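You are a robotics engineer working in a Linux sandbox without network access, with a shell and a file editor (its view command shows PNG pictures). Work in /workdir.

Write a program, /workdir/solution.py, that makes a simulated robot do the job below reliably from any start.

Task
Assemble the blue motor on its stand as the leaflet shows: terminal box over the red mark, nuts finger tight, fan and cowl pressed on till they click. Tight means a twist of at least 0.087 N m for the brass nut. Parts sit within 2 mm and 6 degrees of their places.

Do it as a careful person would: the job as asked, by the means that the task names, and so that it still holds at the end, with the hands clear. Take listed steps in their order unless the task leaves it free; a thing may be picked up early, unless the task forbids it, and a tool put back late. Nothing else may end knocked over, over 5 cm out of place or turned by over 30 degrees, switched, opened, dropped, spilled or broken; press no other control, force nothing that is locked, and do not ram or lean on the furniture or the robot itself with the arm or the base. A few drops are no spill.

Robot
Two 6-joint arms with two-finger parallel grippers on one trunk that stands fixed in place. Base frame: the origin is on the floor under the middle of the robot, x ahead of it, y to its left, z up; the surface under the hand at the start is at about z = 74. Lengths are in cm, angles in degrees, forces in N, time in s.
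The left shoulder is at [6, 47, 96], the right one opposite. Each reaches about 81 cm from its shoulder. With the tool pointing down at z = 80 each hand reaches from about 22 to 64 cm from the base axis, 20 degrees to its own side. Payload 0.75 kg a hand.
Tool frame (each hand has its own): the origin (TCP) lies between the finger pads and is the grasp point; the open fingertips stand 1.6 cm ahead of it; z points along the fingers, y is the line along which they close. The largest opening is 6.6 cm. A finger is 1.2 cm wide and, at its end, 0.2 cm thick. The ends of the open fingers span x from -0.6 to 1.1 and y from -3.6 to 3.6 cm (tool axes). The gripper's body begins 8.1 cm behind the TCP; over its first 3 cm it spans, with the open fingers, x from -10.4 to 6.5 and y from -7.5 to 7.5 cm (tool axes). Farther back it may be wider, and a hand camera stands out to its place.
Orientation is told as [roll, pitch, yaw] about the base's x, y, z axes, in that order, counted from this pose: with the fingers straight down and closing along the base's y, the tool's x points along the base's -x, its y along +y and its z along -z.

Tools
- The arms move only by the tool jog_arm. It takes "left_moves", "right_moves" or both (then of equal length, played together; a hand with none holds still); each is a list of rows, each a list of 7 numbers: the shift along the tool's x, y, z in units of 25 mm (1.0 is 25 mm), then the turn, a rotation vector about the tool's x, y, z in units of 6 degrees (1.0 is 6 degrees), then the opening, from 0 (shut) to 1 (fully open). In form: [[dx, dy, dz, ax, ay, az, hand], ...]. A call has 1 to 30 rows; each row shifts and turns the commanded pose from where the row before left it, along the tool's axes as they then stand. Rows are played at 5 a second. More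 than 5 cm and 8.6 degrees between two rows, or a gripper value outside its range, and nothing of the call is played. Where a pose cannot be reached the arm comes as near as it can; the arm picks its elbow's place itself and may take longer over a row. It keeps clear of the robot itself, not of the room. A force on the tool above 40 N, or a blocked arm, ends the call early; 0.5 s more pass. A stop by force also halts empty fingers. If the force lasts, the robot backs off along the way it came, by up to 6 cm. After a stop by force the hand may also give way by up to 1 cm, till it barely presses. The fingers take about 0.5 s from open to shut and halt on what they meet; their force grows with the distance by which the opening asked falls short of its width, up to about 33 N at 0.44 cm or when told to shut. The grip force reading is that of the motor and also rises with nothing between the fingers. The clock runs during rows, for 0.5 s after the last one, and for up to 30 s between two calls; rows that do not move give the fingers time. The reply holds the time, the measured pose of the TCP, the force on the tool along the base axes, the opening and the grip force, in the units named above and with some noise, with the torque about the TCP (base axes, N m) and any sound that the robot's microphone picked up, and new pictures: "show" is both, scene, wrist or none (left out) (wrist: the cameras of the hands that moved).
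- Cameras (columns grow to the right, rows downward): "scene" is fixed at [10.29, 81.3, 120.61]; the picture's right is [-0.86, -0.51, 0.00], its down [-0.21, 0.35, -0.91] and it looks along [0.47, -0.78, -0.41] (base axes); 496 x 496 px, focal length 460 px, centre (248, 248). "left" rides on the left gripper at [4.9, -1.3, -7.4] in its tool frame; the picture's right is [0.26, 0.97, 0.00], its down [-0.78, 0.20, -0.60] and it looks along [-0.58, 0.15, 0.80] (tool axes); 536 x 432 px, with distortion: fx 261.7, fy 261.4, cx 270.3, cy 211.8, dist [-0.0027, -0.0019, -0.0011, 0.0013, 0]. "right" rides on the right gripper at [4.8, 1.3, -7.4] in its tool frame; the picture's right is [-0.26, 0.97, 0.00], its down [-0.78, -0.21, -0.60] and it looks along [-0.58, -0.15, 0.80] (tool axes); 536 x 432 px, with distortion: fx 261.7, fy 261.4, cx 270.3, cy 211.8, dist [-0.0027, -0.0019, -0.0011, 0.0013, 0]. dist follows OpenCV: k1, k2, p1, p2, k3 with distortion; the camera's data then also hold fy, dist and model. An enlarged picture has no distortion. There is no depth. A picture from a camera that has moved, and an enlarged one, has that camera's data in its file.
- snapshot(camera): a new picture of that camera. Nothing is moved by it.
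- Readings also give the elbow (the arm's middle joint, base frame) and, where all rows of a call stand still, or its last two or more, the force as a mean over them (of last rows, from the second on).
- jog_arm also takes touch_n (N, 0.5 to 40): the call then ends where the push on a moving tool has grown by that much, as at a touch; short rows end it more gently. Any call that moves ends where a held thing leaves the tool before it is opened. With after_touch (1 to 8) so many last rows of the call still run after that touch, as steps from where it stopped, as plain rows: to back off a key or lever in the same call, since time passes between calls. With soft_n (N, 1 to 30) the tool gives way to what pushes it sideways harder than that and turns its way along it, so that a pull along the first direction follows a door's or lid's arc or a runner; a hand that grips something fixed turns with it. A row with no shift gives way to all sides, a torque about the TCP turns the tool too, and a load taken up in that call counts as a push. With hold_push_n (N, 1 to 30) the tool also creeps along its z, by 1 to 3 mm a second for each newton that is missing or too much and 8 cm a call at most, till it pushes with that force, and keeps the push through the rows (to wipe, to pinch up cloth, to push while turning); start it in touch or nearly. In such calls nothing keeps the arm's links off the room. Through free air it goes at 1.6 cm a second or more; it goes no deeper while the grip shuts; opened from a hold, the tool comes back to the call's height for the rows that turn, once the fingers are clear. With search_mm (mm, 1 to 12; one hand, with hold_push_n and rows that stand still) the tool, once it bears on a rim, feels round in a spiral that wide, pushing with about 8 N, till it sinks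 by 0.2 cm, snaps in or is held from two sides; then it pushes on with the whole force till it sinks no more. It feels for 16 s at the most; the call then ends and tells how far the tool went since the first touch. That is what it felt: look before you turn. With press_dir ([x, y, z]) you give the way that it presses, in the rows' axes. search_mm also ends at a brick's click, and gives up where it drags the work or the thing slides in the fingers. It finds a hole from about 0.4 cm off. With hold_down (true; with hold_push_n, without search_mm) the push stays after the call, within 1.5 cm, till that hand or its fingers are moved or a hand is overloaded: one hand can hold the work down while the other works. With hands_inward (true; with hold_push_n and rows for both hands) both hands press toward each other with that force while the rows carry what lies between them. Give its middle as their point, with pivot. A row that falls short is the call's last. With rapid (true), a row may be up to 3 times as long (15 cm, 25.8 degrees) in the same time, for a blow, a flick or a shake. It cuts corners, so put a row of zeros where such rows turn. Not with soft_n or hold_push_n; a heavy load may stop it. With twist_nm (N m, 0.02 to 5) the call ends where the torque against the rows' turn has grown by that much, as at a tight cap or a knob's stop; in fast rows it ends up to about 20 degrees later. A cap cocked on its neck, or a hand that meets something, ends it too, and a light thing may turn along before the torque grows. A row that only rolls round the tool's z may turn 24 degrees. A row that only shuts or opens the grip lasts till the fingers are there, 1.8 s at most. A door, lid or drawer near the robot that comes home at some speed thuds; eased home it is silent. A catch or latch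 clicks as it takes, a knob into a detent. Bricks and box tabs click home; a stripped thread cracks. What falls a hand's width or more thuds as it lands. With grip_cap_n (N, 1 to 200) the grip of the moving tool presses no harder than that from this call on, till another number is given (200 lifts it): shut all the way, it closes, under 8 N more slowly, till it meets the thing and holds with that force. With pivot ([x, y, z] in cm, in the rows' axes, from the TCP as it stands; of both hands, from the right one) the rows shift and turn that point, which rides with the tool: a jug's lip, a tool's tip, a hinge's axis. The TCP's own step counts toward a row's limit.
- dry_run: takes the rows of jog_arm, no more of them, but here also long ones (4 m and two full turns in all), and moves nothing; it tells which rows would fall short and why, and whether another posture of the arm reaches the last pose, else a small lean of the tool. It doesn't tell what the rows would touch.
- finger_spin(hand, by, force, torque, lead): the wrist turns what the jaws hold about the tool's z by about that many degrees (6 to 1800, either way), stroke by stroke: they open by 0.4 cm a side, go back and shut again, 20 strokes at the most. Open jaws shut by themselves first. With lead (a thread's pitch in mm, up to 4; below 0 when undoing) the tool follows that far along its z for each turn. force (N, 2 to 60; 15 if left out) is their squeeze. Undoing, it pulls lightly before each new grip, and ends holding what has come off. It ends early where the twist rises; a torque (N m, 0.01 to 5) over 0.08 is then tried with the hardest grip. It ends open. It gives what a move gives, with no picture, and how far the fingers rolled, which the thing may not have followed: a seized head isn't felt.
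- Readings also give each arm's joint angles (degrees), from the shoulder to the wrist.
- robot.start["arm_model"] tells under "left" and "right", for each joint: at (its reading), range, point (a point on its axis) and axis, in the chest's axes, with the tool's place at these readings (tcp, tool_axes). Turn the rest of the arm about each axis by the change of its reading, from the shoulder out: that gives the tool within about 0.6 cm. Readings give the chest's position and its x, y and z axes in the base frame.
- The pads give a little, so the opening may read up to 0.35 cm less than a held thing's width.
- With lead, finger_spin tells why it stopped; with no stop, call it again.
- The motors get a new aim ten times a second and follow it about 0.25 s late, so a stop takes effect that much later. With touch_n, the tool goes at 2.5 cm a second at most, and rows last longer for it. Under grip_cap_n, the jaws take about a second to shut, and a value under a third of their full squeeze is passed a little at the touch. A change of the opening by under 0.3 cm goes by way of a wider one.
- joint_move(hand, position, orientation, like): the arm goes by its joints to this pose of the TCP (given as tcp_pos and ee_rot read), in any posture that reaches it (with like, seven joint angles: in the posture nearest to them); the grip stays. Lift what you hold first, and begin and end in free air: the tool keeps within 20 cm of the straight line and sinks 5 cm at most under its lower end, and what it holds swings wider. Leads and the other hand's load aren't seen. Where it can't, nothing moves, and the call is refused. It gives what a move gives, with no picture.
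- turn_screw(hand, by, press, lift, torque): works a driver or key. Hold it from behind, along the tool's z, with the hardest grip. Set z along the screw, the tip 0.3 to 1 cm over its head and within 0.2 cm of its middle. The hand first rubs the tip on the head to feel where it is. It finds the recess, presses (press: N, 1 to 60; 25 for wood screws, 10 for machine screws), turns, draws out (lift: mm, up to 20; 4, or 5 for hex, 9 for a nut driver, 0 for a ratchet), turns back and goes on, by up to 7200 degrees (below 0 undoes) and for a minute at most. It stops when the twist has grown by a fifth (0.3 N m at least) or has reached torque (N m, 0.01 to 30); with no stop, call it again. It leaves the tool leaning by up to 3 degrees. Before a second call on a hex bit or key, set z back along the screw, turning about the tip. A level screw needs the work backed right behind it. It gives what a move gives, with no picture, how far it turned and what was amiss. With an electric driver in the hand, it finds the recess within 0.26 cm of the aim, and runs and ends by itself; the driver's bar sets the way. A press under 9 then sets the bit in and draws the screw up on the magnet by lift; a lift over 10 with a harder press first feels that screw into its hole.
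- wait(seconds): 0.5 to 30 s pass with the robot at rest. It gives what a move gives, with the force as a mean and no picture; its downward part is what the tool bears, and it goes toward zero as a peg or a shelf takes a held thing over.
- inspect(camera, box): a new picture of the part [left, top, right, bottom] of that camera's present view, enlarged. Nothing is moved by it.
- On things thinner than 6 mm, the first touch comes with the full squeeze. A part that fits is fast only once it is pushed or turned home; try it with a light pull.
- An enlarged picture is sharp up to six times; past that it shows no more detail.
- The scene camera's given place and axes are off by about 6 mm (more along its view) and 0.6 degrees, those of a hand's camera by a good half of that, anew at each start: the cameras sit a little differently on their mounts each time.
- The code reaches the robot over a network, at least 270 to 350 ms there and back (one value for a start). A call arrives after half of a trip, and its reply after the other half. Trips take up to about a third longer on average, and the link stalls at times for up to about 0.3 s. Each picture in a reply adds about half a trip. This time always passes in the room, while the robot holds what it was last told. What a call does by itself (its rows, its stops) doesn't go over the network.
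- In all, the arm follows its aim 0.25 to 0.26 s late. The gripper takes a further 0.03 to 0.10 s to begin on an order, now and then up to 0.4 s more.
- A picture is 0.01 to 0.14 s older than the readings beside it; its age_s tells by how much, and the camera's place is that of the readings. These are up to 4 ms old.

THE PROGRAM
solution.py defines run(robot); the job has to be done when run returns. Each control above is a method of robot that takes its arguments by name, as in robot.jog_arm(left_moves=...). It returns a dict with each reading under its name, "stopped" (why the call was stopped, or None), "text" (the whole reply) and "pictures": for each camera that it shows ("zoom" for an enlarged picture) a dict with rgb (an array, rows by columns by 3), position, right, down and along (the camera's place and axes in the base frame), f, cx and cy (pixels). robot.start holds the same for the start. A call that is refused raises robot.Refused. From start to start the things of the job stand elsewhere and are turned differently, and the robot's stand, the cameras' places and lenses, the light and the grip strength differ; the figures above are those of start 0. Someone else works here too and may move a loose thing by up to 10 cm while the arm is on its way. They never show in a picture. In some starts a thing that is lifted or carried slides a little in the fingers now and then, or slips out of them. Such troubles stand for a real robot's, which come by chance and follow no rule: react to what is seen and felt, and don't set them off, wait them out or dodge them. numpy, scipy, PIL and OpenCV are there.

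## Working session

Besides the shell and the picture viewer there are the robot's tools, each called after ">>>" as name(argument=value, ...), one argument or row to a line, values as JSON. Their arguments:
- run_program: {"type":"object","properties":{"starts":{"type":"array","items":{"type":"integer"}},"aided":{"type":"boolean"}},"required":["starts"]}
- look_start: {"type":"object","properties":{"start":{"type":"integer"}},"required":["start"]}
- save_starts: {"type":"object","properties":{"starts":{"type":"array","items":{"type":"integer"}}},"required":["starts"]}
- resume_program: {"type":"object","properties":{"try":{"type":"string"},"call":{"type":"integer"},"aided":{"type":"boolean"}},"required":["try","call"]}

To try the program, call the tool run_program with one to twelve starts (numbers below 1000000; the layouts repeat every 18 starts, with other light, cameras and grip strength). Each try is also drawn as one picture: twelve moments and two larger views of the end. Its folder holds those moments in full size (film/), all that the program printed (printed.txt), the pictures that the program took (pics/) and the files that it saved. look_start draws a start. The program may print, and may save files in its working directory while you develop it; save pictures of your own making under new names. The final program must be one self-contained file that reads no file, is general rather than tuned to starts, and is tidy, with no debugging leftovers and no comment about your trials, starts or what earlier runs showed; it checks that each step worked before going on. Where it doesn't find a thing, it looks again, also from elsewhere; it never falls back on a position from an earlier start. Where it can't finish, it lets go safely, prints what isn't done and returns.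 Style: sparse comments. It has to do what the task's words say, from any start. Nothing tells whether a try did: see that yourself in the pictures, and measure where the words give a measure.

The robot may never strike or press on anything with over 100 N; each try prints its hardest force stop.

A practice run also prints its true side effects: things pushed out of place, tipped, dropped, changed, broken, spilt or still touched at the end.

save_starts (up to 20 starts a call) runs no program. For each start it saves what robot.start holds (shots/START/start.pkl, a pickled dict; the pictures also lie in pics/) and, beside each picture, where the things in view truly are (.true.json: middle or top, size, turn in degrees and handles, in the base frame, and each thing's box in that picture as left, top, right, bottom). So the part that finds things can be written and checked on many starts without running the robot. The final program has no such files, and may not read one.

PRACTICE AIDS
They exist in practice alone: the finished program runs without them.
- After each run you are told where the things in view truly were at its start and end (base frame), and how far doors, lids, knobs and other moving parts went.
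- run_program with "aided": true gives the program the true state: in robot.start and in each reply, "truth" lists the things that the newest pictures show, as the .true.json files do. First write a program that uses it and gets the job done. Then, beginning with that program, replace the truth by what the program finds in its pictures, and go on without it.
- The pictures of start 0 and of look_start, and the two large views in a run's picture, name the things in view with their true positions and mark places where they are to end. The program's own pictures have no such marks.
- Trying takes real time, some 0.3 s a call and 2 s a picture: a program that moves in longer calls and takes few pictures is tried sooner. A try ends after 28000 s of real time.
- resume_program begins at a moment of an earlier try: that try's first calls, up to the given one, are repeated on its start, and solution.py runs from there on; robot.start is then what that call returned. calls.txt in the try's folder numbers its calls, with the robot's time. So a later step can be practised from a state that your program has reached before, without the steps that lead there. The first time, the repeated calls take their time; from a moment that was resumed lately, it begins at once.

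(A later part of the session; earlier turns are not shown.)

```bash
cd /workdir && cat src/h_plan.py
```

```text
# ---------------------------------------------------------------- choosing a grasp

ALL_ROUND = range(0, 360, 15)
LEANS = (0, 4, 8, 12, 16, 20, 25, 30, 35, 40, 45)


class Grip:
    """A place to pinch a part: its middle, its width, how low the fingertips may go, and how far they open round it."""

    def __init__(self, point, width, floor, depth=0.25, yaws=ALL_ROUND, leans=LEANS, tilt=(0, 0, 0), ahead=0.0,
                 slack=0.9, loose=0.6, cost=0.0, force=200):
        self.point, self.cost, self.force = np.array(point, float), cost, force
        self.width, self.gap, self.loose = width, width + slack, width + loose
        grasps = []
        for lean, yaw in ((lean, yaw) for lean in leans for yaw in yaws):
            R = rot(tilt) @ attitude(yaw, lean)
            pad = np.array([0.3 + (0.3 * (depth < 0.5) + ahead) * math.sin(math.radians(lean)), 0, 1.58 - depth])
            T = frame(self.point - R @ pad, R)
            short = floor - carry(T, FINGER_POINTS[:6])[:, 2].min()
            grasps.append(shifted(T, UP * (short if ahead else max(0, short))))
        self.grasps = np.array(grasps)


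def stator_grip(side, outer, floor, roll, leans, cost=0.0):
    """One finger goes into the bore, the other outside; the hand rolls outward so that the stator cannot tip."""
    floor -= 0.0087 * roll * (outer - 2.1)
    return Grip(rot_z(side) @ [outer / 2 + 0.95, 0, floor + 0.25], outer - 1.95, floor, 0.25, (side + 90, side - 90), leans,
                rot_z(side) @ [0, roll, 0], ahead=0.9, slack=1.2, loose=0.9, cost=cost)


GRIPS = {SPACER: [Grip((0, 0, 0.25), 2.5, 0.05, 0.15, loose=1.5)],
         BEARING: [Grip((0, 0, 0.62), 2.6, 0.37, 0.22, loose=1.4)],
         ROTOR: [Grip((0, 0, 11.05), 1.0, 10.1, 0.9, slack=1.6),
                 Grip((0, 0, 9.25), 1.4, 8.65, 0.5, leans=range(30, 70, 5), slack=2, cost=0.5),
                 Grip((0, 0, 7.3), 4.0, 6.0, 0.6, leans=range(50, 70, 5), slack=1.4, cost=3),
                 Grip((0, 0, 6.55), 4.0, 0, 0.35, range(0, 360, 8), range(70, 140, 10), slack=1.1, cost=2)],
         STATOR: [stator_grip(0, 6.1, 4.2, 8, (18, 24, 30)), stator_grip(0, 6.1, 4.2, 8, (36, 42), 9)],
         SHIELD: [Grip((0, 0, 1.5), 3.6, 1.0, 0.45)],
         WASHER: [Grip((0, 0, 0.1), 1.36, -0.45, force=7),
                  Grip((0, 0, 0.1), 1.36, 0, 0.1, leans=LEANS[:8], ahead=0.6, cost=2, force=7)],
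         NUT: [Grip((0, 0, 0.7), 1.2, 0.25, 0.4, range(30, 360, 60)),
               Grip((0, 0, 0.6), 1.39, 0.1, 0.25, range(0, 360, 60), range(40, 65, 5), cost=3)],
         FAN: [Grip((0, 0, 1.7), 1.8, 1.3, 0.35)],
         COWL: [Grip((0, 0, 3.65), 3.0, 3.25, 0.35)],
         CAPACITOR: [Grip((0, 0, 4.7), 2.5, 4.1, 0.5), Grip((0, 0, 4.3), 2.5, 3.5, 0.5, leans=range(45, 70, 5), cost=1)]}
SLIDING_GRIPS = [*GRIPS[STATOR], stator_grip(0, 6.1, 4.2, 8, (36, 42), 0.5), stator_grip(0, 6.1, 3.7, 3, (0,)),
                 stator_grip(90, 4.6, 2.8, 2, (0,), 0.7),
                 *[stator_grip(side, 4.1, 4.1, 5, (0, 24, 42), 1.5) for side in (165, 195, 255, 285)]]


def upright_cylinders(kind, T):
    """Cylinders that cover a part at T."""
    rows = []
    for x, y, radius, z0, z1 in kind.bulk:
        if abs(T[2, 2]) > 0.95:
            a, b = carry(T, [(x, y, z0), (x, y, z1)])
            rows.append((*(a + b)[:2] / 2, radius, min(a[2], b[2]), max(a[2], b[2])))
        else:
            for c in carry(T, [(x, y, z) for z in np.linspace(z0, z1, int((z1 - z0) / radius) + 3)[1:-1]]):
                rows.append((*c[:2], radius, c[2] - radius, c[2] + radius))
    return np.array(rows)


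def finger_points(gap):
    one = FINGER_POINTS + [0, gap / 2, 0]
    return np.r_[one, one * [1, -1, 1]]


def distance_to_body(T, points):
    """How near the gripper's body at T, or at each of a stack of poses, comes to the points."""
    local = ((points - T[..., None, :3, 3]) @ T[..., :3, :3])[..., None, :]
    out = np.maximum(np.maximum(BODY[:, 0] - local, local - BODY[:, 1]), 0)
    return np.linalg.norm(out, axis=-1).min((-1, -2), initial=9)


class Room:
    """What stands near a spot."""

    def __init__(self, world, spot, without):
        things = [t for t in [world.stand] + world.things if t is not without and t.anchor not in world.hands]
        solids = np.concatenate([upright_cylinders(t.kind, world.pose(t)) for t in things] +
                                [np.array(world.trays + [(0, 0, 500, 0, BENCH)]) - [0, 0, 0, 0, 0.3]])
        cloud = np.concatenate([carry(world.pose(t), t.kind.cloud) for t in things])
        self.solids = solids[np.hypot(*(solids[:, :2] - spot[:2]).T) - solids[:, 2] < 15]
        self.cloud = cloud[(np.hypot(*(cloud[:, :2] - spot[:2]).T) < 22) & (cloud[:, 2] > BENCH + 2)]

    def round(self, points):
        return distance_to_cylinders(points, self.solids).min()

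    def tightness(self, T, gap):
        """A cost for the hand's being close to things at T; infinite if it meets one."""
        body = min(distance_to_body(T, self.cloud), carry(T, BODY_CORNERS)[:, 2].min() - TRAY_TOP)
        fingers = self.round(carry(T, finger_points(gap))) if body > 0.4 else 0
        return 4 * max(0, 0.6 - fingers) + max(0, 1.5 - body) if fingers > 0.05 else math.inf


def strain(hand, T, rise, weight):
    """A cost for the arm's posture as it comes straight down to T; infinite if it cannot."""
    top, longest, q = shifted(T, UP * rise), longest_stretch(weight), np.abs(hand.inverse(T))
    cost = (np.degrees(np.arccos(np.minimum(-T[..., 2, 2], 1))) / 12 + (q[..., 3] + q[..., 5]) / 70 +
            np.maximum(30 - q[..., 4], 0) / 10 + np.maximum(hand.stretch(top) + 1.8 - longest, 0) / 4)
    return np.where((T[..., 2, 2] < -0.45) & hand.reaches(top, longest) & hand.reaches(T, longest), cost, math.inf)


class Seat:
    """Where a part is to go. It first meets its guides `entry` higher and is let go `drop` higher."""

    def __init__(self, kind, z, entry, drop=0.0, at=(0, 0), anchor='stand', turn=0, lie=np.eye(4)):
        self.kind, self.point, self.entry, self.drop, self.anchor = kind, np.array([*at, z], float), entry, drop, anchor
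        self.turns = range(turn, turn + 360, 360 if lie[2, 2] < 1 else kind.period if kind in (STATOR, SHIELD) else 15)
        self.lie = lie

    def let_go(self, grasp):
        """The drop, or more where the fingertips would land on the rim of the bearing's pocket."""
        return max(self.drop, RIM - self.point[2] - carry(grasp, FINGER_POINTS[:6])[:, 2].min())


Plan = namedtuple('Plan', 'cost hand grip grasp seat', defaults=[math.inf] + [None] * 4)


class Planner(Finder):
    """Chooses hands, grasps and places on the bench at which a part changes hands."""

    def seat_pose(self, seat, turn=None, height=0.0):
        turn = seat.turns[0] if turn is None else turn
        return self.anchor(seat.anchor) @ frame(seat.point + UP * height, rot_z(turn)) @ seat.lie

    def best_turn(self, hand, seat, grasp, gap, room):
        """The cost of setting a part into its seat when it is held like this, and its turn there."""
        poses = np.array([self.seat_pose(seat, turn, seat.let_go(grasp) + 0.3) for turn in seat.turns]) @ grasp
        costs = strain(hand, poses, seat.entry - seat.drop + 1.5, seat.kind.weight)
        best = (math.inf, seat.turns[np.argmin(hand.stretch(poses) + np.abs(hand.inverse(poses)[:, 5]) / 60)])
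        for i in np.argsort(costs):
            if costs[i] < best[0]:
                sight = carry(poses[i], np.linspace(TIP, hand.eye()[:3, 3], 12)[2:])
                cost = costs[i] + room.tightness(poses[i], gap) + 2 * (room.round(sight) < 0.3)
                best = (cost, seat.turns[i]) if cost < best[0] else best
        return best

    def grasps(self, kind, pose):
        """The ways to reach a part that lies at pose, the easiest first."""
        found = []
        for hand, grip in ((hand, grip) for hand in self.hands.values() for grip in GRIPS[kind]):
            tools = pose @ grip.grasps
            costs = grip.cost + strain(hand, tools, 2.5, kind.weight)
            costs += (np.maximum(hand.moment(tools, kind.weight) - STRENGTH, 0) / 2) ** 2
            found += [Plan(cost, hand, grip, grasp) for grasp, cost in zip(grip.grasps, costs) if cost < math.inf]
        return sorted(found, key=lambda plan: plan.cost)

    def direct(self, thing, pose, seat, limit=math.inf, grasps=None):
        """The best way to take a thing from pose to a seat in one go."""
        here, there = Room(self, pose[:3, 3], thing), Room(self, self.seat_pose(seat)[:3, 3], thing)
        best, known = Plan(), {}
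        for cost, hand, grip, grasp, _ in self.grasps(thing.kind, pose) if grasps is None else grasps:
            limit = min(limit, best.cost)
            if cost >= limit:
                break
            key = (hand, grip, *(seat.lie @ grasp)[2].round(2), round(heading(seat.lie @ grasp[:, 1])) % seat.turns.step)
            if key not in known:
                known[key] = self.best_turn(hand, seat, grasp, grip.loose - 0.2, there)[0]
            cost += known[key]
            if cost < limit:
                cost += here.tightness(pose @ grasp, grip.gap)
                if cost < limit:
                    best = Plan(cost, hand, grip, grasp, seat)
        return best

    def stops(self, thing, avoid=(), lying=False):
        """Roomy places on the bench that both arms reach, the best first; for each, its seats and their costs."""
        (low, high), kind = self.bench, thing.kind
        grid = np.array([(x, y, BENCH + 0.5) for x in np.arange(low[0] + min(kind.radius, 4) + 1.5, high[0], 1.5)
                         for y in np.arange(max(low[1], -24), min(high[1], 24), 1.5)])
        solids = np.r_[self.solids([self.stand] + [t for t in self.things if t is not thing]),
                       np.reshape([*self.trays, *avoid], (-1, 5))]
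        room = distance_to_cylinders(grid, solids).min(1) - kind.bulk[:2, 2].max()
        far = np.max([np.hypot(*(grid[:, :2] - hand.shoulder[:2]).T) for hand in self.hands.values()], axis=0)
        spots = []
        for i in np.argsort(np.maximum(far - 56, 0) / 4 + np.maximum(5 - room, 0) / 2 + np.maximum(30 - grid[:, 0], 0) / 10):
            if room[i] > 1 and far[i] < 76 and all(norm(grid[i] - spot) > 2.5 for spot in spots):
                spots.append(grid[i])
                seats = [Seat(kind, min(kind.levels), 0.3, 0, grid[i, :2], 'bench', turn)
                         for turn in range(0, kind.period if kind in (STATOR, SHIELD) else 1, 15)]
                if lying:
                    R = rot_z(-heading(self.pose(thing)[:, 2])) @ self.pose(thing)[:3, :3]
                    lie = frame([-kind.height / 2, 0, 0], rot_y(90 - angle_between(R[:, 2], UP)) @ R)
                    seats = [Seat(kind, BENCH + kind.lying, 0.3, 0, grid[i, :2], 'bench', turn, lie) for turn in range(90, 271, 30)]
                clear = [distance_to_cylinders(carry(self.seat_pose(seat), kind.cloud), solids).min() for seat in seats]
                yield [(seat, max(0, 2 - gap)) for seat, gap in zip(seats, clear) if gap > 0.7]

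    def plan(self, thing, seat):
        """The next leg of a thing's way to its seat: there, or to a place where it can be gripped anew."""
        pose, kind = self.pose(thing), thing.kind
        grasps = self.grasps(kind, pose)
        best = self.direct(thing, pose, seat, grasps=grasps)
        lying = kind is ROTOR and pose[2, 2] < 0.5
        relay = 5 if lying else kind.relay
        for n, stops in enumerate(self.stops(thing, lying=lying)):
            if best.cost < relay + 1 or (n > 7 and best.hand):
                break
            for stop, extra in stops:
                first = self.direct(thing, pose, stop, best.cost - relay - extra, grasps)
                if first.hand:
                    cost = relay + extra + first.cost
                    cost += self.direct(thing, self.seat_pose(stop), seat, best.cost - cost).cost
                    if cost < best.cost:
                        best = first._replace(cost=cost)
        if not best.hand:
            raise Trouble(f'the {kind.name} cannot be reached', 3)
        return best

    def aside(self, thing, path):
        """How a thing is taken out of the stator's path."""
        for stops in self.stops(thing, np.concatenate([upright_cylinders(STATOR, T) for T in path]) + [0, 0, 2.2, -2, 0]):
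            plans = [self.direct(thing, self.pose(thing), stop) for stop, _ in stops]
            if any(plan.hand for plan in plans):
                return min(plans, key=lambda plan: plan.cost)
        raise Trouble(f'there is no room for the {thing.kind.name}')

    def nearest_stop(self, hand):
        """A place at which the load can be set down as it is held."""
        lying = hand.load.kind is ROTOR and self.pose(hand.load)[2, 2] < 0.5
        for stop, _ in (pair for stops in self.stops(hand.load, lying=lying) for pair in stops):
            if self.best_turn(hand, stop, inv(hand.load.local), hand.gap, Room(self, stop.point, hand.load))[0] < math.inf:
                return stop
        raise Trouble(f'there is no room for the {hand.load.kind.name}')

    def solids(self, things):
        return np.concatenate([upright_cylinders(t.kind, self.pose(t)) for t in things] + [np.zeros((0, 5))])

    def can_haul(self, hand, thing, grasp, pose, goal):
        """Whether a heavy thing gets from pose to goal, clear of all else, with what the shoulder can lift."""
        load = Thing(thing.kind, hand.name, inv(grasp))
        try:
            up, onward = route(hand, pose @ grasp, goal @ grasp, load)
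        except Trouble:
            return False
        poses = np.array(hand.spared([pose @ grasp] + up + onward, load))
        solids = self.solids([self.stand] + [t for t in self.things if t is not thing and t.kind.span > 2])
        clear = [distance_to_cylinders(carry(T @ load.local, thing.kind.cloud), solids).min() for T in poses[:len(up)]]
        lifts = hand.inverse(poses)[:, 1]
        return (min(clear) > min(1.5, clear[0] - 0.1) and hand.reaches(poses, longest_stretch(thing.kind.weight) + 0.6).all()
                and norm(poses[-1] - onward[-1]) < 0.01 and (hand.lifts(poses[-1], load) or lifts.min() < lifts[-1] - 1.5))

    def sliding_plan(self, thing, seat):
        """How the stator is slid along the bench to where one arm can lift it onto its seat.

        Returns the legs as (plan, poses) and the light things that lie in its way.
        """
        start, (low, _), stand = self.pose(thing), self.bench, self.pose(self.stand)[:3, 3]
        first = np.minimum(np.ceil((low + [5.5, 7] - start[:2, 3]) / 2), 0).astype(int)
        last = np.maximum((stand[:2] + [5, 14] - start[:2, 3]) // 2, 0).astype(int)
        size = (*(last - first + 1), 24)
        cells = np.array([nudged(start, np.r_[2 * (first + (i, j)), 0, 0, 0, 15 * k]) for i, j, k in np.ndindex(size)])
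        cells, home, reserve = cells.reshape(*size, 4, 4), (*map(int, -first), 0), np.ones(size)
        reserve[home] = 0

        def clearance(solids):
            return np.min([(np.linalg.norm((cells @ [x, y, 0, 1])[..., None, :2] - solids[:, :2], axis=-1) -
                            solids[:, 2] - radius).min(-1) for x, y, radius, _, _ in thing.kind.bulk], axis=0)

        light = {t: clearance(self.solids([t])) for t in self.things if t.kind in (SHIELD, COWL, CAPACITOR, FAN)}
        fixed = clearance(np.r_[self.solids([self.stand] + [t for t in self.things if t is not thing and t not in light]),
                                np.reshape(self.trays, (-1, 5))])
        toll = np.where(fixed < min(1, fixed[home]), math.inf, 0.1 + 0.1 * np.maximum(2.5 - fixed, 0))
        for clear in light.values():
            toll += 0.5 * (clear < min(1.2, clear[home])) + 0.05 * np.clip(2.5 - clear, 0, 2)
        tall = np.concatenate([carry(self.pose(t), t.kind.cloud) for t in self.motor()])
        tall = tall[tall[:, 2] > DECK + 3][::5]

        holds, there = [], Room(self, stand, thing)
        for hand, grip in ((hand, grip) for hand in self.hands.values() for grip in SLIDING_GRIPS):
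            for grasp in grip.grasps:
                tools = cells @ grasp
                cost = strain(hand, tools, 3, 0.3) + toll
                near = (cost < math.inf) & (np.linalg.norm(tools[..., :2, 3] - stand[:2], axis=-1) < 21)
                cost[near] += np.where(distance_to_body(tools[near], tall) < 1.5, math.inf, 0)
                lift, goal = np.full(size, math.inf), None
                if grip in GRIPS[STATOR]:
                    seating, turn = self.best_turn(hand, seat, grasp, grip.width + 0.2, there)
                    goal = self.seat_pose(seat, turn, seat.entry + 2.3)
                    easy = hand.lifts(tools, Thing(STATOR, hand.name, inv(grasp)), 2 * reserve)
                    high = hand.inverse(tools)[..., 1] < hand.inverse(goal @ grasp)[1] - 2 - 1.5 * reserve
                    lift = np.where(easy | high, cost + grip.cost + seating + 0.7 * ~easy + np.maximum(4 - fixed, 0) / 4,
                                    math.inf)
                holds.append((Plan(grip.cost, hand, grip, grasp, seat), cost, lift, goal))

        moves = [(i, j, 0, math.hypot(i, j)) for i in (-1, 0, 1) for j in (-1, 0, 1) if i or j] + [(0, 0, 1, 1), (0, 0, -1, 1)]
        queue, came = [(0.0, ('rest', 0, home), None)], {}
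        while queue:
            spent, state, before = heapq.heappop(queue)
            if state in came:
                continue
            came[state] = before
            mode, n, cell = state
            if mode == 'lift':
                plan, _, _, goal = holds[n]
                if self.can_haul(plan.hand, thing, plan.grasp, cells[cell], goal):
                    break
                continue
            if mode == 'rest':
                ways = [(extra, (kind, m, cell)) for m, (plan, cost, lift, _) in enumerate(holds)
                        for extra, kind in ((2 + plan.cost + cost[cell] / 2, 'slide'), (lift[cell], 'lift'))]
            else:
                ways = [(0, ('rest', 0, cell))]
                for i, j, k, length in moves:
                    to = (cell[0] + i, cell[1] + j, (cell[2] + k) % 24)
                    if 0 <= to[0] < size[0] and 0 <= to[1] < size[1]:
                        ways.append((length * (toll[to] + 0.01 * holds[n][1][to]), ('slide', n, to)))
            for extra, after in ways:
                if extra < math.inf and after not in came:
                    heapq.heappush(queue, (spent + float(extra), after, state))
        else:
            raise Trouble('the stator cannot be brought within reach', 3)
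        legs, passed = [], []
        while state:
            mode, n, cell = state
            if mode != 'rest':
                passed.insert(0, cell)
            elif passed:
                legs, passed = [(plan, passed)] + legs, []
            plan, state = holds[n][0], came[state]
        in_way = [t for t, clear in light.items()
                  if any(clear[cell] < min(1.2, clear[home]) for _, passed in legs for cell in passed)]
        return [(plan, [cells[cell] for cell in passed]) for plan, passed in legs], in_way
```

```bash
cd /workdir && cat src/i_pick.py
```

```text
# ---------------------------------------------------------------- taking and setting down

def resting(T, kind):
    """The pose in which a part comes to rest when it is let go on the bench at T."""
    if abs(T[2, 2]) < 0.5:
        return frame([*T[:2, 3], BENCH + kind.lying], rot_z(heading(T[:, 2])) @ rot_y(90))
    return frame([*T[:2, 3], min(kind.levels)], rot_z(heading(T[:, 0])))


class Handler(Planner):
    """Picks things up, carries them and lets them down by touch."""

    def approach(self, hand, thing, grip, grasp):
        """Brings the open fingers round a thing, looking at it on the way."""
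        def target(rise):
            return shifted(self.pose(thing) @ grasp, UP * rise)

        top = carry(self.pose(thing), thing.kind.cloud)[:, 2].max()
        hover = top + 1.0 - carry(target(0), finger_points(grip.gap))[:, 2].min()
        level = max(OVERHEAD, top + 4)
        back = min(18, (target(0)[2, 3] - 1.5 - level) / target(0)[2, 2])
        lookout = target(0) @ frame(-UP * back)
        lookout = hand.leaned_to_reach(shifted(lookout, [max(0, 23 - lookout[0, 3]), 0, 0]))
        self.travel(self.use(hand), climb(hand, lookout, level, None)[-1], WIDEST)
        self.confirm(hand, thing, 1.2)
        self.travel(hand, target(max(hover, 2)), grip.gap)
        self.confirm(hand, thing, 0.5)
        if norm(hand.home_in(TIP, target(0), 0.17 if thing.kind.span < 2 else 0.25, 1.5)) > 0.4:
            raise Trouble(f'the fingers do not get round the {thing.kind.name}')
        if grip is GRIPS[WASHER][1]:
            hand.sink(TIP, carry(target(-0.4), TIP), 3, True)

    def grab(self, hand, thing, grip, grasp):
        self.approach(hand, thing, grip, grasp)
        pose = self.pose(thing)
        hand.shut(grip.force)
        log('gap', hand.gap, 'for', grip.width)
        if not grip.width - 0.5 < hand.gap < 1.05 * grip.width + 0.15:
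            hand.set_gap(grip.gap)
            raise Trouble(f'the fingers missed the {thing.kind.name}')
        local = inv(hand.tool()) @ pose
        thing.anchor, thing.local = hand.name, shifted(local, [0, -carry(local, grip.point)[1], 0])
        hand.load, hand.grip = thing, grip

    def see_load(self, hand, point, radius):
        """Measures where the hand is over the motor and how the load sits in the fingers; it may have slid or swung."""
        thing, held = hand.load, hand.load.local
        view, best = self.look(hand.name, point, radius), (0.42, held, None)
        pinch = carry(held, hand.grip.point)
        lever = np.eye(6)
        lever[:3, 3:] = np.radians(np.cross(np.eye(3), held[:3, 3] - pinch)).T
        for loose, swung in ((0, 0), *[(1, angle) for angle in (0, 6, -6, 13, -13, 21, -21, 30, -30)]):
            if abs(swung) > 6 and best[0] > 0.6:
                break
            thing.local = frame(pinch, rot_y(swung)) @ shifted(held, -pinch)
            thing.doubt = lever * np.square([0.3, 0.1, 0.3, 3, 6, 6] if loose else [0.08, 0.08, 0.06, 1.5, 2, 1.5]) @ lever.T
            accept = self.fit(view, [thing] + self.motor(), search=0.8 * loose)
            log('   load', loose, swung, thing.match, thing.tint, thing.seen)
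            if thing.match - 0.05 * loose > best[0] and thing.tint > 0.4:
                best = (thing.match - 0.05 * loose, thing.local, accept)
        thing.match, thing.local, accept = best
        keep(self, view, [thing] + self.motor(), 'LOAD') if not accept else None
        if accept:
            accept()
        return accept is not None

    def take_up(self, hand, thing, grip, grasp):
        self.grab(hand, thing, grip, grasp)
        hand.rise(2.5)
        self.see_load(hand, self.middle(thing), thing.kind.span + 1)
        log('taken', gap_to(inv(grasp), thing.local), hand.force)

    def drag(self, hand, thing, grip, grasp, path):
        """Slides a thing along the bench through these poses."""
        self.grab(hand, thing, grip, grasp)
        hand.load, start, poses = None, hand.tool(), []
        held, z = inv(thing.local), start[2, 3] - 0.2
        for goal in (T @ held for T in path[1:]):
            way = gap_to(start, goal) * [1, 1, 0, 1, 1, 1]
            poses += [shifted(nudged(start, way * u), UP * (z - start[2, 3])) for u in (1 / 3, 2 / 3, 1)]
            start = goal
        hand.follow(poses)
        hand.load = thing
        self.release(hand, 'bench', resting(self.pose(thing), thing.kind))

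    def let_down(self, hand, seat, height, push, steer=False):
        hand.sink(hand.load.local[:3, 3], self.seat_pose(seat, 0, height)[:3, 3], push, steer)

    def bring(self, hand, seat):
        """Holds the load just over the place where it first meets its guides; returns its turn there."""
        def goal(height):
            return self.seat_pose(seat, turn, seat.entry + height) @ inv(thing.local)

        thing, mouth = hand.load, self.seat_pose(seat, 0, seat.entry + 0.5)[:3, 3]
        room, stages = Room(self, mouth, thing), [(1.1, 0.5, 0.7)]
        if seat.anchor == 'stand':
            stages += [(0.4, 0.15, 1.3), (0.2, 0.055, 1.3)] if thing.kind.span < 2 else [(0.25, 0.09, 1.3)]
        for _ in range(3):
            cost, turn = self.best_turn(hand, seat, inv(thing.local), hand.grip.loose - 0.2, room)
            log('bring', cost, turn)
            if not hand.reaches(goal(1.1), 60):
                break
            self.travel(hand, hand.leaned_to_reach(goal(2.3)))
            for height, within, askew in stages:
                if not self.see_load(hand, mouth, thing.kind.radius + 3) and seat.anchor == 'stand':
                    raise Trouble(f'the {thing.kind.name} is not seen in the fingers')
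                if norm(gap_to(hand.tool(), goal(height))[3:]) > 7:
                    break
                hand.home_in(thing.local[:3, 3], goal(height), within, askew)
            else:
                return turn
        raise Trouble(f'the {thing.kind.name} sits badly in the fingers')

    def off_seat(self, seat, thing):
        return (self.pose(thing) - self.seat_pose(seat))[:3, 3]

    def release(self, hand, anchor, local):
        thing = hand.load
        if hand.force[2] > 7:
            hand.send([shifted(hand.aim, UP * min(0.8, (hand.force[2] - 3) / 15))])
        hand.load = None
        hand.set_gap(hand.grip.loose)
        thing.anchor, thing.local, thing.doubt, thing.sight = anchor, local, None, UP
        hand.rise(2.5)

    def set_down(self, hand, stop):
        self.bring(hand, stop)
        self.let_down(hand, stop, -0.5, 3)
        self.release(hand, 'bench', resting(self.pose(hand.load), stop.kind))


# ---------------------------------------------------------------- turning nuts

PITCH, ROUND_NUT = 0.1, 2.1


def nut_pinch(lean):
    """The point of the tool that goes onto a nut's middle; leaning fingers reach further over it."""
    return END - attitude(0, lean).T @ [lean / 130, 0, lean / 250]


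class Turner(Handler):
    """Runs nuts down with the fingers, stroke by stroke."""

    def holds_fast(self, hand):
        """Tries the load with a light pull."""
        hand.follow([hand.tool()])
        before = hand.tool()
        hand.line_to(shifted(before, UP * 0.5), 0.2)
        log('pull', (hand.tool() - before)[2, 3], hand.force)
        fast = (hand.tool() - before)[2, 3] < 0.27 or hand.force[2] < -7.5
        hand.follow([before])
        return fast

    def start_nut(self, hand, seat):
        """Presses the nut onto the rod's end and turns it till the thread has taken it."""
        axis = self.seat_pose(seat)[:3, 3]
        self.let_down(hand, seat, 0.3, 5, True)
        T, poses = shifted(hand.tool(), -UP * 0.3), []
        for angle in range(8, 121, 8):
            pose = frame(axis, rot_z(-angle)) @ shifted(T, -axis)
            if angle > 32 and not hand.reaches(pose):
                break
            poses.append(pose)
        hand.follow(poses)
        return self.holds_fast(hand)

    def longest_stroke(self, nut, point, stretch=59.0):
        """The hand, lean, middle yaw and angle of the longest stroke in which a nut can be turned."""
        room, strokes = Room(self, point, nut), []
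        for hand, lean in ((hand, lean) for hand in self.hands.values() for lean in range(0, 49, 3)):
            yaws, free = heading(point - hand.shoulder) + np.arange(-156, 157, 4), -4
            poses = np.array([frame(point, attitude(yaw, lean)) for yaw in yaws]) @ frame(-nut_pinch(lean))
            for yaw, T, reached in zip(yaws, poses, hand.reaches(poses, stretch)):
                free = free + 4 if reached and room.tightness(T, ROUND_NUT) + room.tightness(T, 1.1) < math.inf else -4
                # A stroke may fall a little short of the next flats: the closing jaws turn the nut the rest of the way.
                stroke = min((free + 8) // 60 * 60, free - 4)
                if stroke >= 48:
                    strokes.append((math.log(stroke) - lean / 20 + free / 1000, hand, lean, yaw - free / 2, stroke))
        if strokes:
            return max(strokes, key=lambda stroke: stroke[0])[1:]
        if stretch < 59.7:
            return self.longest_stroke(nut, point, stretch + 0.4)
        raise Trouble('a nut cannot be reached for turning', 5)

    def see_nut(self, hand, nut, seat):
        """Measures how high a nut stands on its rod and how it is turned; False if it is not seen."""
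        self.forget_play(hand, 2.5)
        view = self.look(hand.name, self.middle(nut), 4)
        self.fit(view, sorted(self.motor(), key=lambda t: t.kind is not SHIELD), search=0.5)()
        twins = [Thing(NUT, 'stand', frame(seat.point + UP * height, rot_z(turn)), spread(0.03, 0.15, 0.5, 10))
                 for height in (0, 0.3, 0.6) for turn in (0, 20, 40)]
        for twin in twins:
            self.fit(view, [twin], learn=False)()
        best = max(twins, key=lambda twin: twin.match * (twin.tint > 0.45))
        log('NUT', best.match, best.tint, best.local[:3, 3] - seat.point, heading(best.local[:, 0]))
        if best.match > 0.6:
            nut.local = frame([*seat.point[:2], best.local[2, 3]], rot_z(heading(best.local[:, 0])))
        return best.match > 0.6

    def snug(self, hand, pinch, gap, angle):
        """Turns on slowly, by the angle at most, till the nut resists so much that its corners part the jaws."""
        easy = 0
        for _ in range(int(angle / 3.5)):
            hand.slide(np.zeros(3), turn=-UP * 3.5, about=pinch)
            twist = hand.torque[2] - np.cross(hand.tool()[:3, :3] @ pinch / 100, hand.force)[2]
            gap, easy = min(gap, hand.gap), easy + 1 if twist < 0.07 else 0
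            log('   snug', twist, hand.torque, hand.gap)
            if twist > 0.125 and hand.gap > gap + (0.03 if twist > 0.24 else 0.065):
                return True
            if easy == 3 or gap < 0.8:
                break
        return False

    def tighten(self, nut, seat):
        point, trim = self.seat_pose(seat, 0, 0.62)[:3, 3], np.zeros(3)
        hand, lean, middle, stroke = self.longest_stroke(nut, point)
        log('stroke', hand.name, lean, stroke)
        pinch = nut_pinch(lean)

        def pose(angle):
            return frame(point + trim, attitude(middle + angle, lean)) @ frame(-pinch)

        def yaw():
            return wrap(heading(hand.tool()[:, 1]) - 90 - middle)

        def sweep(to, pace, **options):
            angles = np.linspace(yaw(), to, math.ceil(abs(to - yaw()) / pace) + 1)[1:]
            return hand.follow([pose(angle) for angle in angles], rapid=pace > 8, **options)

        self.travel(self.use(hand), shifted(pose(0), UP * 2.5), ROUND_NUT)
        if not self.see_nut(hand, nut, seat):
            self.face(hand, point, 20, 10, 30)
            if not self.see_nut(hand, nut, seat):
                self.lose(nut)
            raise Trouble('a nut is not seen on its rod')
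        hand.home_in(pinch, pose(0), 0.3, 1.5)
        left, flats = self.off_seat(seat, nut)[2] / PITCH * 360, heading(self.pose(nut)[:, 0]) + 30 - middle
        stopped = tight = False
        while not tight and left > -900:
            start = stroke / 2 - max(0, (stroke / 2 - flats + 16 * (not stopped)) % 60 - 16 * (not stopped))
            if sweep(start, 24 - lean / 3):
                break
            off = point - carry(hand.tool(), pinch)
            trim = np.clip(trim + 0.6 * off, [-0.5, -0.5, -0.05], 0.5)
            if norm(off) > 0.3:
                hand.slide(off)
            hand.shut()
            gap = hand.gap
            if gap < 0.8:
                break
            if left > stroke + 300:
                sweep(-stroke / 2, 22 - lean / 3)
            else:
                stopped = left < -300 or sweep(-stroke / 2, 8, twist_nm=0.13)
            log('   turned', left, start, off, point - carry(hand.tool(), pinch), gap, hand.gap, hand.torque, hand.force)
            tight = stopped and self.snug(hand, pinch, gap, min(70, yaw() + stroke / 2 + 5))
            flats, left = yaw(), left - max(start - yaw(), 30)
            hand.set_gap(ROUND_NUT)
        hand.set_gap(ROUND_NUT)
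        self.travel(hand, shifted(pose(yaw() / 2), UP * 2.5))
        if not (tight and self.see_nut(hand, nut, seat) and self.off_seat(seat, nut)[2] < 0.2):
            raise Trouble('a nut is not tight', 2)
```

```bash
cd /workdir && ls src; cat src/g_survey.py
```

```text
a_geom.py
b_parts.py
c_vision.py
d_arm.py
e_world.py
f_move.py
g_survey.py
h_plan.py
i_pick.py
z_main.py


# ---------------------------------------------------------------- finding things

class Finder(Mover):
    """Calibrates the arms on the stand and finds the parts."""

    def see_fingers(self, hand):
        """Learns how the camera sits on the hand from where it shows the fingertips."""
        view, best = self.look(hand.name, carry(hand.tool(), [0.3, 0, 0.8]), 4.5), (0.62, None)
        view.free[:] = 1
        for depth, order in product(np.linspace(-1.6, 1.6, 9), (1, -1)):
            fingers, start = self.fingers(hand)[::order], np.zeros(len(self.x))
            start[SLOT[hand.name]][6:9] = depth * hand.mount[:3, 2]
            accept = self.fit(view, fingers, search=0.9, start=start)
            match = min(finger.match for finger in fingers)
            best = (match, accept) if match > best[0] else best
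        log('fingers', hand.name, best[0])
        if best[1]:
            best[1]()
        return best[1] is not None

    def stand_sightings(self):
        """Likely poses of the stand, from one picture after another."""
        middle = np.array([48.0, 3.0, DECK])
        for thing in self.detect(self.look('scene', middle, 22), STAND, middle, 24, 2, 0.4):
            yield thing.local
        for y in (10, -10, 28, -28):
            spot = middle * [1, 0, 1] + [0, y, 0]
            hand = self.nearest_hand(spot)
            self.face(hand, spot, 30)
            for thing in self.detect(self.look(hand.name), STAND, spot, 20, 2, 0.35):
                yield thing.local

    def see_stand(self, hand, first):
        view = self.look(hand.name, carry(self.pose(self.stand), UP * 2), 11 if first else 9)
        best = (0.42, None)
        for twist, roll in ((0, 0), (4, 0), (-4, 0), (0, 4), (0, -4), (3, 3), (3, -3), (-3, 3), (-3, -3))[:9 if first else 1]:
            start = np.zeros(len(self.x))
            start[SLOT[hand.name]][[3, 5]] = twist, roll
            accept = self.fit(view, self.motor(), search=3.5 if first else 0.8, start=start)
            if self.stand.match > best[0]:
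                best = (self.stand.match, accept)
        log('stand', hand.name, best[0], self.stand.match)
        if best[1]:
            best[1]()
        return best[1] is not None

    def calibrate(self, hand):
        good = 0
        for lean, turn, roll in ((5, 0, 0), (5, 25, 0), (15, 50, 15), (32, 0, 0), (15, -50, -15), (-10, -20, 10)):
            self.face(hand, carry(self.pose(self.stand), UP * 2), 24, lean, turn, roll)
            good += self.see_stand(hand, first=not good) or (good and self.see_stand(hand, first=True))
        log('errors', hand.name, hand.errors[:15], 'stand', self.pose(self.stand)[:3, 3], heading(self.pose(self.stand)[:, 0]))
        return good >= 4

    def find_stand(self):
        for hand in self.hands.values():
            for y in (30, 20, 40):
                if self.see_fingers(hand):
                    break
                self.face(hand, np.array([45, -y * hand.side, BENCH]), 34)
        x, cov = self.x.copy(), self.cov.copy()
        for pose in self.stand_sightings():
            self.stand_guess = frame([*pose[:2, 3], DECK], rot_z(heading(pose[:, 0])))
            if all(self.calibrate(hand) for hand in self.hands.values()):
                return
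            self.x[:], self.cov = x, cov.copy()
        raise Trouble('the stand was not found')

    def lacking(self, kind):
        return NEEDED[kind] - sum(thing.kind is kind for thing in self.things)

    def is_new(self, view, thing):
        """Whether what was seen is something else than a piece of a known thing."""
        middle, eye = self.middle(thing), view.pose[:3, 3]
        ray = middle + np.outer(np.arange(-3, 15, 0.3), unit(eye - middle))
        for other in [self.stand] + self.things:
            depth = distance_to_cylinders(carry(inv(self.pose(other)), ray), other.kind.bulk).min(1)
            if depth[10] < -0.3 or (thing.kind.span < 1 and other is not self.stand and depth.min() < 0.2):
                return False
            if other.kind is thing.kind and norm(self.middle(other) - middle) < 1.3 * thing.kind.radius:
                return False
        return True

    def examine(self, camera, thing, search, least):
        """Looks closely at a thing and sharpens its pose, trying each height at which it may lie. False if it is not there."""
        kind, T, best = thing.kind, thing.local, (-1, None)
        view = self.look(camera, self.middle(thing), 1.15 * kind.span + search + 0.6)
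        for level in kind.levels:
            rise = level + (kind.lying if abs(T[2, 2]) < 0.5 else 0) - T[2, 3]
            guess = shifted(T, thing.sight * rise / thing.sight[2])
            twin = Thing(kind, 'bench', guess, spread(search / 2, min(0.08, 0.025 * kind.span), 0.3, 6))
            self.fit(view, [twin], learn=False, search=search)()
            score = twin.match - 0.3 * min(norm((twin.local - guess)[:2, 3]), 0.6) + 0.08 * (level == kind.levels[0])
            if twin.match > least and twin.tint > 0.45 and twin.seen > 0.3 and score > best[0]:
                best = (score, twin)
        if best[1]:
            thing.local, thing.match = best[1].local, best[1].match
            thing.sight = view.pose[:3, 3] - self.middle(thing)
            if kind is STATOR:
                self.find_box(view, thing, 0.1 * (thing in self.things))
        keep(self, view, [thing], 'NOT SEEN %.2f %.2f' % (twin.match, twin.tint)) if not best[1] else None
        return best[1] is not None

    def gather(self, view, kinds, centre, radius, fallen=False):
        """Adds the missing things that a picture shows; each has to pass a closer look."""
        for kind in filter(self.lacking, kinds):
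            count = NEEDED[kind] + 1 + (kind.span < 1)
            for thing in self.detect(view, kind, centre, radius, count, kind.least_match - 0.15, fallen):
                if self.lacking(kind) and self.is_new(view, thing) and self.examine(view.name, thing, 0.6, kind.least_match):
                    log('FOUND', kind.name, thing.local[:3, 3], thing.match)
                    self.things.append(thing)

    def bench_edge(self):
        """How near to the robot the bench reaches: to the first long line that runs in front of the stand."""
        stand = self.pose(self.stand)
        spot = carry(stand, [15, 5, BENCH - DECK])
        hand = self.nearest_hand(spot)
        self.face(hand, spot, 28, -8, 25 * -hand.side)
        view, ahead = self.look(hand.name), np.arange(12, stand[0, 3] - 18.5, 0.1)
        M = inv(view.pose) @ stand @ frame([20, 0, BENCH - DECK])
        score = view.likeness(Shape(0.25).line((0, -10, 0), (0, 20, 0)).creases, M, np.outer(ahead - 20, M[:3, 0]), 1.5)
        log('edge', score.max(), ahead[np.argmax(score > max(0.2, 0.6 * score.max()))])
        return stand[0, 3] - ahead[np.argmax(score > max(0.2, 0.6 * score.max()))]

    def survey_board(self, turn):
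        """Looks for small parts round those that are known, and round each new one in turn."""
        small, looked = [kind for kind in NEEDED if kind.span < 2], []
        known = [self.middle(thing) for thing in self.things if thing.kind in small]
        if known and any(map(self.lacking, small)):
            hand = self.nearest_hand(known[0])
            self.face(hand, np.mean(known, 0), 24, 5, turn)
            for thing in self.things:
                spot = self.middle(thing)
                if thing.kind in small and any(map(self.lacking, small)) and all(norm(spot - old) > 4 for old in looked):
                    looked.append(spot)
                    self.gather(self.look(hand.name, spot, 8), small, spot, 8)

    def survey(self):
        stand = self.pose(self.stand)[:3, 3] - 3 * UP
        large = [kind for kind in NEEDED if kind.span > 1]
        for x, y in ((-10, -20), (6, -20), (-3, -36), (8, 0), (-14, 0), (8, 18), (-10, 24), (9, 32)):
            if any(map(self.lacking, large)):
                spot = stand + [x, y, 0]
                hand = self.hands['right' if y < 0 else 'left']
                self.face(hand, spot, 28)
                self.gather(self.look(hand.name), large, spot, 20, y > 0)
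        for turn in (0, 30, -30):
            self.survey_board(turn)
        for rotor in self.things:
            if rotor.kind is ROTOR and rotor.local[2, 2] > 0.5 and rotor.local[2, 3] > BENCH + 0.4 and self.lacking(BLOCK):
                self.things.append(Thing(BLOCK, 'bench', frame([*rotor.local[:2, 3], BENCH])))
        self.trays = [(*self.middle(t)[:2], 3.2, BENCH, TRAY_TOP) for t in self.things
                      if t.kind.span < 2 and t.local[2, 3] > BENCH + 0.5]
        covered = np.concatenate([carry(self.pose(t), t.kind.cloud)[:, :2] for t in self.things + [self.stand]])
        self.bench = np.minimum(covered.min(0), [self.bench_edge() + 0.5, 0]), covered.max(0)
        log('lacking', [(k.name, self.lacking(k)) for k in NEEDED if self.lacking(k)])

    def lose(self, thing):
        self.lost_at[thing.kind] = np.r_[self.middle(thing)[:2], BENCH]
        self.things.remove(thing)

    def confirm(self, hand, thing, search):
        """Makes sure that a thing still lies as it did."""
        before, middle = thing.local, self.middle(thing)
        if not self.examine(hand.name, thing, search, thing.kind.least_match - 0.1):
            self.lose(thing)
            raise Trouble(f'the {thing.kind.name} is no longer where it was')
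        if norm(self.middle(thing) - middle) > 1.2 or norm(gap_to(before, thing.local)[3:]) > 45:
            raise Trouble(f'the {thing.kind.name} has been moved')

    def seek(self, kind, spot, turn=0):
        """Looks for missing parts of a kind round a spot, standing or lying."""
        hand = self.nearest_hand(spot)
        with suppress(Trouble):
            self.face(hand, spot, 26, 0, turn * hand.side)
            if kind.span > 1:
                self.gather(self.look(hand.name), [kind], spot, 20, True)
            for x, y in ((0, 0), (-8, -8), (-8, 8), (8, -8), (8, 8)) * (kind.span < 2):
                if self.lacking(kind):
                    self.gather(self.look(hand.name, spot + [x, y, 0], 8), [kind], spot + [x, y, 0], 8, True)

    def recover(self, kind, most=None):
        """Seeks a missing part outward from where it was lost, with so many looks at most; True if one is found."""
        (low, high), missing = self.bench, self.lacking(kind)
        usual = np.mean(self.trays, 0)[[0, 1, 3]] if self.trays and kind.span < 2 else self.pose(self.stand)[:3, 3]
        near = self.lost_at.get(kind, usual)
        grid = [np.array([x, y, BENCH]) for x in np.arange(low[0] + 6, high[0] + 6, 14)
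                for y in np.arange(low[1], high[1] + 10, 16)]
        for look in [(near, 0), (near, 50), *[(spot, 0) for spot in sorted(grid, key=lambda spot: norm(spot - near))]][:most]:
            self.seek(kind, *look)
            if self.lacking(kind) < missing:
                return True
        return False

    def loose(self, kind):
        """A part of this kind that is still to be put on."""
        while not (known := [t for t in self.things if t.kind is kind and t.anchor == 'bench']):
            if not self.recover(kind):
                raise Trouble(f'the {kind.name} was not found', 5)
        return max(known, key=lambda t: t.match)
```

```bash
cd /workdir && cat src/f_move.py src/c_vision.py
```

```text
# ---------------------------------------------------------------- getting about

OVERHEAD = BENCH + 16.5


def distance_to_cylinders(points, cylinders):
    x, y, radius, z0, z1 = cylinders.T
    out = np.hypot(points[:, 0:1] - x, points[:, 1:2] - y) - radius
    over = np.maximum(points[:, 2:3] - z1, z0 - points[:, 2:3])
    return np.where((out > 0) & (over > 0), np.hypot(out, over), np.maximum(out, over))


def lowest(T, load):
    points = [FINGER_POINTS[:8] + [0, 3.3, 0], FINGER_POINTS[:8] - [0, 3.5, 0], BODY_CORNERS]
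    if load:
        points.append(carry(load.local, load.kind.cloud))
    return carry(T, np.concatenate(points))[:, 2].min()


def climb(hand, T, level, load):
    """Poses from T straight up, till all of the hand and its load is above the level."""
    poses, lift, weight = [T], 0, weight_of(load)
    stretch = max(min(hand.stretch(T) + 0.3, 60.3), longest_stretch(weight) + 0.6 - weight / 2)
    while lowest(poses[-1], load) < level:
        lift += min(1 + lift / 2, 3 - 2 * weight, level + 0.2 - lowest(poses[-1], load))
        poses.append(hand.leaned_to_reach(shifted(T, UP * lift), stretch))
    return poses


def route(hand, start, goal, load):
    """The way up, and the way across and down again; a short way is taken at the height of its ends."""
    way = gap_to(start, goal)
    level = max(lowest(start, load), lowest(goal, load)) - 0.3 if norm(way[:2]) < 2.5 and norm(way[3:]) < 8 else OVERHEAD
    for extra in (0, 2, 4, 6):
        up, down = climb(hand, start, level + extra, load), climb(hand, goal, level + extra, load)
        a, b = hand.inverse(hand.spared(up, load)[-1]), hand.inverse(down[-1])
        steps = int(np.abs((b - a) / [3, 4, 5, 7, 7, 7]).max() * (1 + 1.5 * weight_of(load))) + 2
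        across = [hand.forward(q) for q in np.linspace(a, b, steps)[1:-1]]
        if all(lowest(T, load) > level - 0.7 for T in across):
            break
    return up[1:], across + down[::-1]


class Mover(World):
    """Moves the hands between places without meeting anything."""

    def travel(self, hand, goal, gap=None):
        """Goes up, across and down to the goal. The fingers take a new gap only once they are up and clear."""
        for _ in range(2):
            up, onward = route(hand, hand.tool(), goal, hand.load)
            stale = hand.drift > 20 and not weight_of(hand.load) and lowest(onward[0], hand.load) > OVERHEAD - 1
            why = None
            if up and (gap or stale):
                why, up = hand.follow(up), []
            if stale and not why:
                hand.resync()
            if gap and not why:
                hand.opening = min(1.0, gap / WIDEST)
            why = why or hand.follow(up + onward)
            self.forget_play(hand)
            if not why and norm(gap_to(hand.tool(), goal)[:3]) < 2:
                return
        raise Trouble(f'the {hand.name} arm does not get there')

    def park(self, hand):
        spot = frame(hand.shoulder + [27, 6 * hand.side, 5], attitude(13 * hand.side, 0))
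        if norm(hand.tool()[:3, 3] - spot[:3, 3]) > 3:
            self.travel(hand, spot)

    def use(self, hand):
        for other in self.hands.values():
            if other is not hand:
                self.park(other)
        return hand

    def nearest_hand(self, point):
        return min(self.hands.values(), key=lambda hand: norm(hand.shoulder[:2] - point[:2]))

    def face(self, hand, point, distance=24.0, lean=0.0, turn=0.0, roll=0.0):
        """Goes to where the hand's camera looks at a point from above everything else."""
        eye, yaw = hand.eye(), heading(point - hand.shoulder)
        for more in range(0, 60, 4):
            R = rot_z(yaw) @ rot_y(-more) @ attitude(turn, lean) @ rot([roll, 0, 0])
            T = frame(point - R @ carry(eye, [0, -0.25 * distance, 0.97 * distance]), R)
            T = shifted(T, [max(0, 24 - T[0, 3]), 0, max(0, OVERHEAD + 0.3 - lowest(T, hand.load))])
            if hand.reaches(T):
                return self.travel(self.use(hand), T, None if hand.load else WIDEST)
        raise Trouble(f'the {hand.name} arm cannot look there')


# ---------------------------------------------------------------- pictures

class View:
    """One picture, with the best known pose of its camera."""

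    def __init__(self, picture):
        self.f, self.centre = picture['f'], np.array([picture['cx'], picture['cy']])
        self.rgb = np.ascontiguousarray(picture['rgb'])
        if 'dist' in picture:
            ideal = np.array([[self.f, 0, self.centre[0]], [0, self.f, self.centre[1]], [0, 0, 1]])
            lens = ideal.copy()
            lens[1, 1] = picture['fy']
            maps = cv2.initUndistortRectifyMap(lens, np.array(picture['dist'], float), None, ideal,
                                               self.rgb.shape[1::-1], cv2.CV_32FC1)
            self.rgb = cv2.remap(self.rgb, *maps, cv2.INTER_CUBIC, borderMode=cv2.BORDER_REPLICATE)
        u, _, vt = np.linalg.svd(np.array([picture['right'], picture['down'], picture['along']], float).T)
        self.read = frame(picture['position'], u @ vt)
        self.pose = self.read
        self.size = np.array(self.rgb.shape[1::-1])
        self.free = np.ones(self.rgb.shape[:2], np.uint8)
        self.cache = {}
        tone = cv2.GaussianBlur(np.log(self.rgb.astype(np.float32) + 30), (0, 0), 0.9)
        self.gx = cv2.Sobel(tone, cv2.CV_32F, 1, 0, scale=0.125)
        self.gy = cv2.Sobel(tone, cv2.CV_32F, 0, 1, scale=0.125)
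        self.grain = max(0.005, float(np.median(np.sqrt((self.gx[::3, ::3] ** 2 + self.gy[::3, ::3] ** 2).sum(2)))))

    def lens(self):
        return self.f, self.centre, self.size, self.read

    def pixels(self, local):
        return self.centre + self.f * local[..., :2] / np.maximum(local[..., 2:], 0.3)

    def project(self, points):
        return self.pixels(carry(inv(self.pose), points))

    def shows(self, uv, margin=3):
        inside = ((uv > margin) & (uv < self.size - 1 - margin)).all(-1)
        at = np.clip(np.rint(uv).astype(int), 0, self.size - 1)
        return inside & (self.free[at[..., 1], at[..., 0]] > 0)

    def normals(self, local, tangents):
        t = tangents[:, :2] - local[:, :2] / local[:, 2:] * tangents[:, 2:]
        return unit(np.c_[-t[:, 1], t[:, 0]])

    def edges_across(self, uv, normals, reach):
        """Places and strengths of the edges met along each normal."""
        steps = np.arange(-reach - 1, reach + 2)
        at = (uv[:, None] + normals[:, None] * steps[:, None]).astype(np.float32)
        gx, gy = (cv2.remap(g, at, None, cv2.INTER_LINEAR) for g in (self.gx, self.gy))
        nx, ny = normals[:, 0, None, None], normals[:, 1, None, None]
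        across = np.sqrt(((gx * nx + gy * ny) ** 2).sum(2))
        along = np.sqrt(((gy * nx - gx * ny) ** 2).sum(2))[:, 1:-1]
        before, here, after = across[:, :-2], across[:, 1:-1], across[:, 2:]
        peak = (here >= before) & (here > after) & (here > 2 * along) & (here > 1.8 * self.grain)
        peak &= cv2.remap(self.free, at, None, cv2.INTER_NEAREST)[:, 1:-1] > 0
        offset = steps[1:-1] + peak * 0.5 * (before - after) / (before - 2 * here + after - 1e-9)
        return offset, peak * here ** 2 / (here ** 2 + (5 * self.grain) ** 2)

    def field(self, blur):
        """Edge directions as doubled angles, so that they can be blurred and summed."""
        blur = round(1.4 ** round(math.log(max(blur, 0.7), 1.4)), 1)
        if blur not in self.cache:
            xx, yy, xy = (self.gx ** 2).sum(2), (self.gy ** 2).sum(2), (self.gx * self.gy).sum(2)
            scale = self.free / (xx + yy + (4 * self.grain) ** 2)
            self.cache[blur] = cv2.GaussianBlur(np.dstack([(xx - yy) * scale, 2 * xy * scale]), (0, 0), blur)
        return self.cache[blur]

    def colour(self, name):
        if name not in self.cache:
            r, g, b = cv2.split(np.log(cv2.GaussianBlur(self.rgb, (0, 0), 0.7).astype(np.float32) + 6))
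            light = g - np.median(g[self.free > 0])
            tests = {'grey': lambda: np.minimum(np.minimum(0.4 - r + b, 0.25 + r - b), light + 0.9),
                     'pale': lambda: np.minimum(np.minimum(0.52 - r + b, 0.25 + r - b), light + 0.7),
                     'blue': lambda: b - r - 0.25,
                     'red': lambda: np.minimum(r - g - 0.35, r - 2 * g + b - 0.15),
                     'brass': lambda: np.minimum(g - b - 0.55 + 2.5 * np.clip(g - 5.3, 0, 0.16), 3 * g - 2 * r - b - 0.1),
                     'brown': lambda: r - b - 0.3,
                     'dim': lambda: -0.1 - light,
                     'dark': lambda: -0.3 - light}
            self.cache[name] = np.clip(0.5 + tests[name]() / 0.16, 0, 1).astype(np.float32)
        return self.cache[name]

    def edges_of(self, shape, M, blockers=()):
        """The outline that the picture should show of a shape at M in the camera's frame."""
        rows = shape.outline(inv(M)[:3, 3])
        local = carry(M, rows[:, :3])
        keep = self.shows(self.pixels(local))
        lifted = carry(M, rows[:, :3] + 0.03 * rows[:, 6:9] + 0.03 * UP)
        for other, N in blockers:
            keep[keep] = ~other.hides(carry(inv(N), lifted[keep]), inv(N)[:3, 3])
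        return rows[keep], rows[keep, 9].sum() / (rows[:, 9].sum() + 1e-9)

    def tint(self, shape, M, shifts=np.zeros((1, 3)), unseen=0.6):
        """How well the colours agree, for each shift of the shape."""
        worst, counted = np.ones(len(shifts)), np.zeros(len(shifts))
        eye = inv(M)[:3, 3]
        for name, spots in shape.spots.items():
            spots = spots[~(shape.hides(spots, eye) | shape.hides(spots, eye - 0.45 * norm(eye) * UP))]
            if len(spots):
                uv = self.pixels(carry(M, spots) + shifts[:, None]).astype(np.float32)
                shown = self.shows(uv)
                hits = cv2.remap(self.colour(name), uv, None, cv2.INTER_LINEAR) * shown
                worst = np.minimum(worst, (hits.sum(1) + 0.3) / (shown.sum(1) + 0.5))
                counted += shown.sum(1)
        return np.where(counted >= 4, worst, unseen)

    def likeness(self, rows, M, shifts, blur):
        """How well the edges agree, for each shift of the outline."""
        rows = rows[::len(rows) // 160 + 1]
        local = carry(M, rows[:, :3])
        nx, ny = self.normals(local, rows[:, 3:6] @ M[:3, :3].T).T
        pattern = np.c_[nx * nx - ny * ny, 2 * nx * ny] * rows[:, 9:10] / rows[:, 9].sum()
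        uv = self.pixels(local.astype(np.float32) + shifts[:, None].astype(np.float32)).astype(np.float32)
        return cv2.remap(self.field(blur), uv, None, cv2.INTER_LINEAR).reshape(len(shifts), -1) @ pattern.ravel()

    def candidates(self, shape, rests, centre, radius, step, count):
        """The likeliest poses of a shape that lies in one of the given ways near centre."""
        into = inv(self.pose)
        tile = min(2 * radius, 8.0)
        line = np.arange(-tile / 2 + step / 2, tile / 2, step)
        grid = np.array([(x, y, 0) for x in line for y in line])
        shifts = grid @ into[:3, :3].T
        n = math.ceil(2 * radius / tile)
        found = []
        for i, j in np.ndindex(n, n):
            middle = np.r_[centre[:2] + (np.array([i, j]) - (n - 1) / 2) * tile, 0]
            for rest in rests:
                M = into @ shifted(rest, middle)
                if M[2, 3] < 5 or (np.abs(self.pixels(M[:3, 3]) - self.size / 2) >
                                   self.size / 2 + (tile + 4) * self.f / M[2, 3]).any():
                    continue
                tint = self.tint(shape, M, shifts, 0)
                keep = np.flatnonzero(tint > 0.45)
                if len(keep):
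                    blur = max(0.7, 0.5 * step * self.f / M[2, 3])
                    score = self.likeness(shape.outline(inv(M)[:3, 3]), M, shifts[keep], blur) * tint[keep]
                    score *= math.hypot(1, blur / 2)
                    found += [(score[k], shifted(rest, middle + grid[keep[k]])) for k in np.argsort(-score)[:25]]
        best = []
        for _, T in sorted(found, key=lambda f: -f[0]):
            if all(norm(T[:3, 3] - B[:3, 3]) > 3 * step or np.trace(T[:3, :3].T @ B[:3, :3]) < 2 for B in best):
                best.append(T)
                if len(best) == count:
                    break
        return best
```

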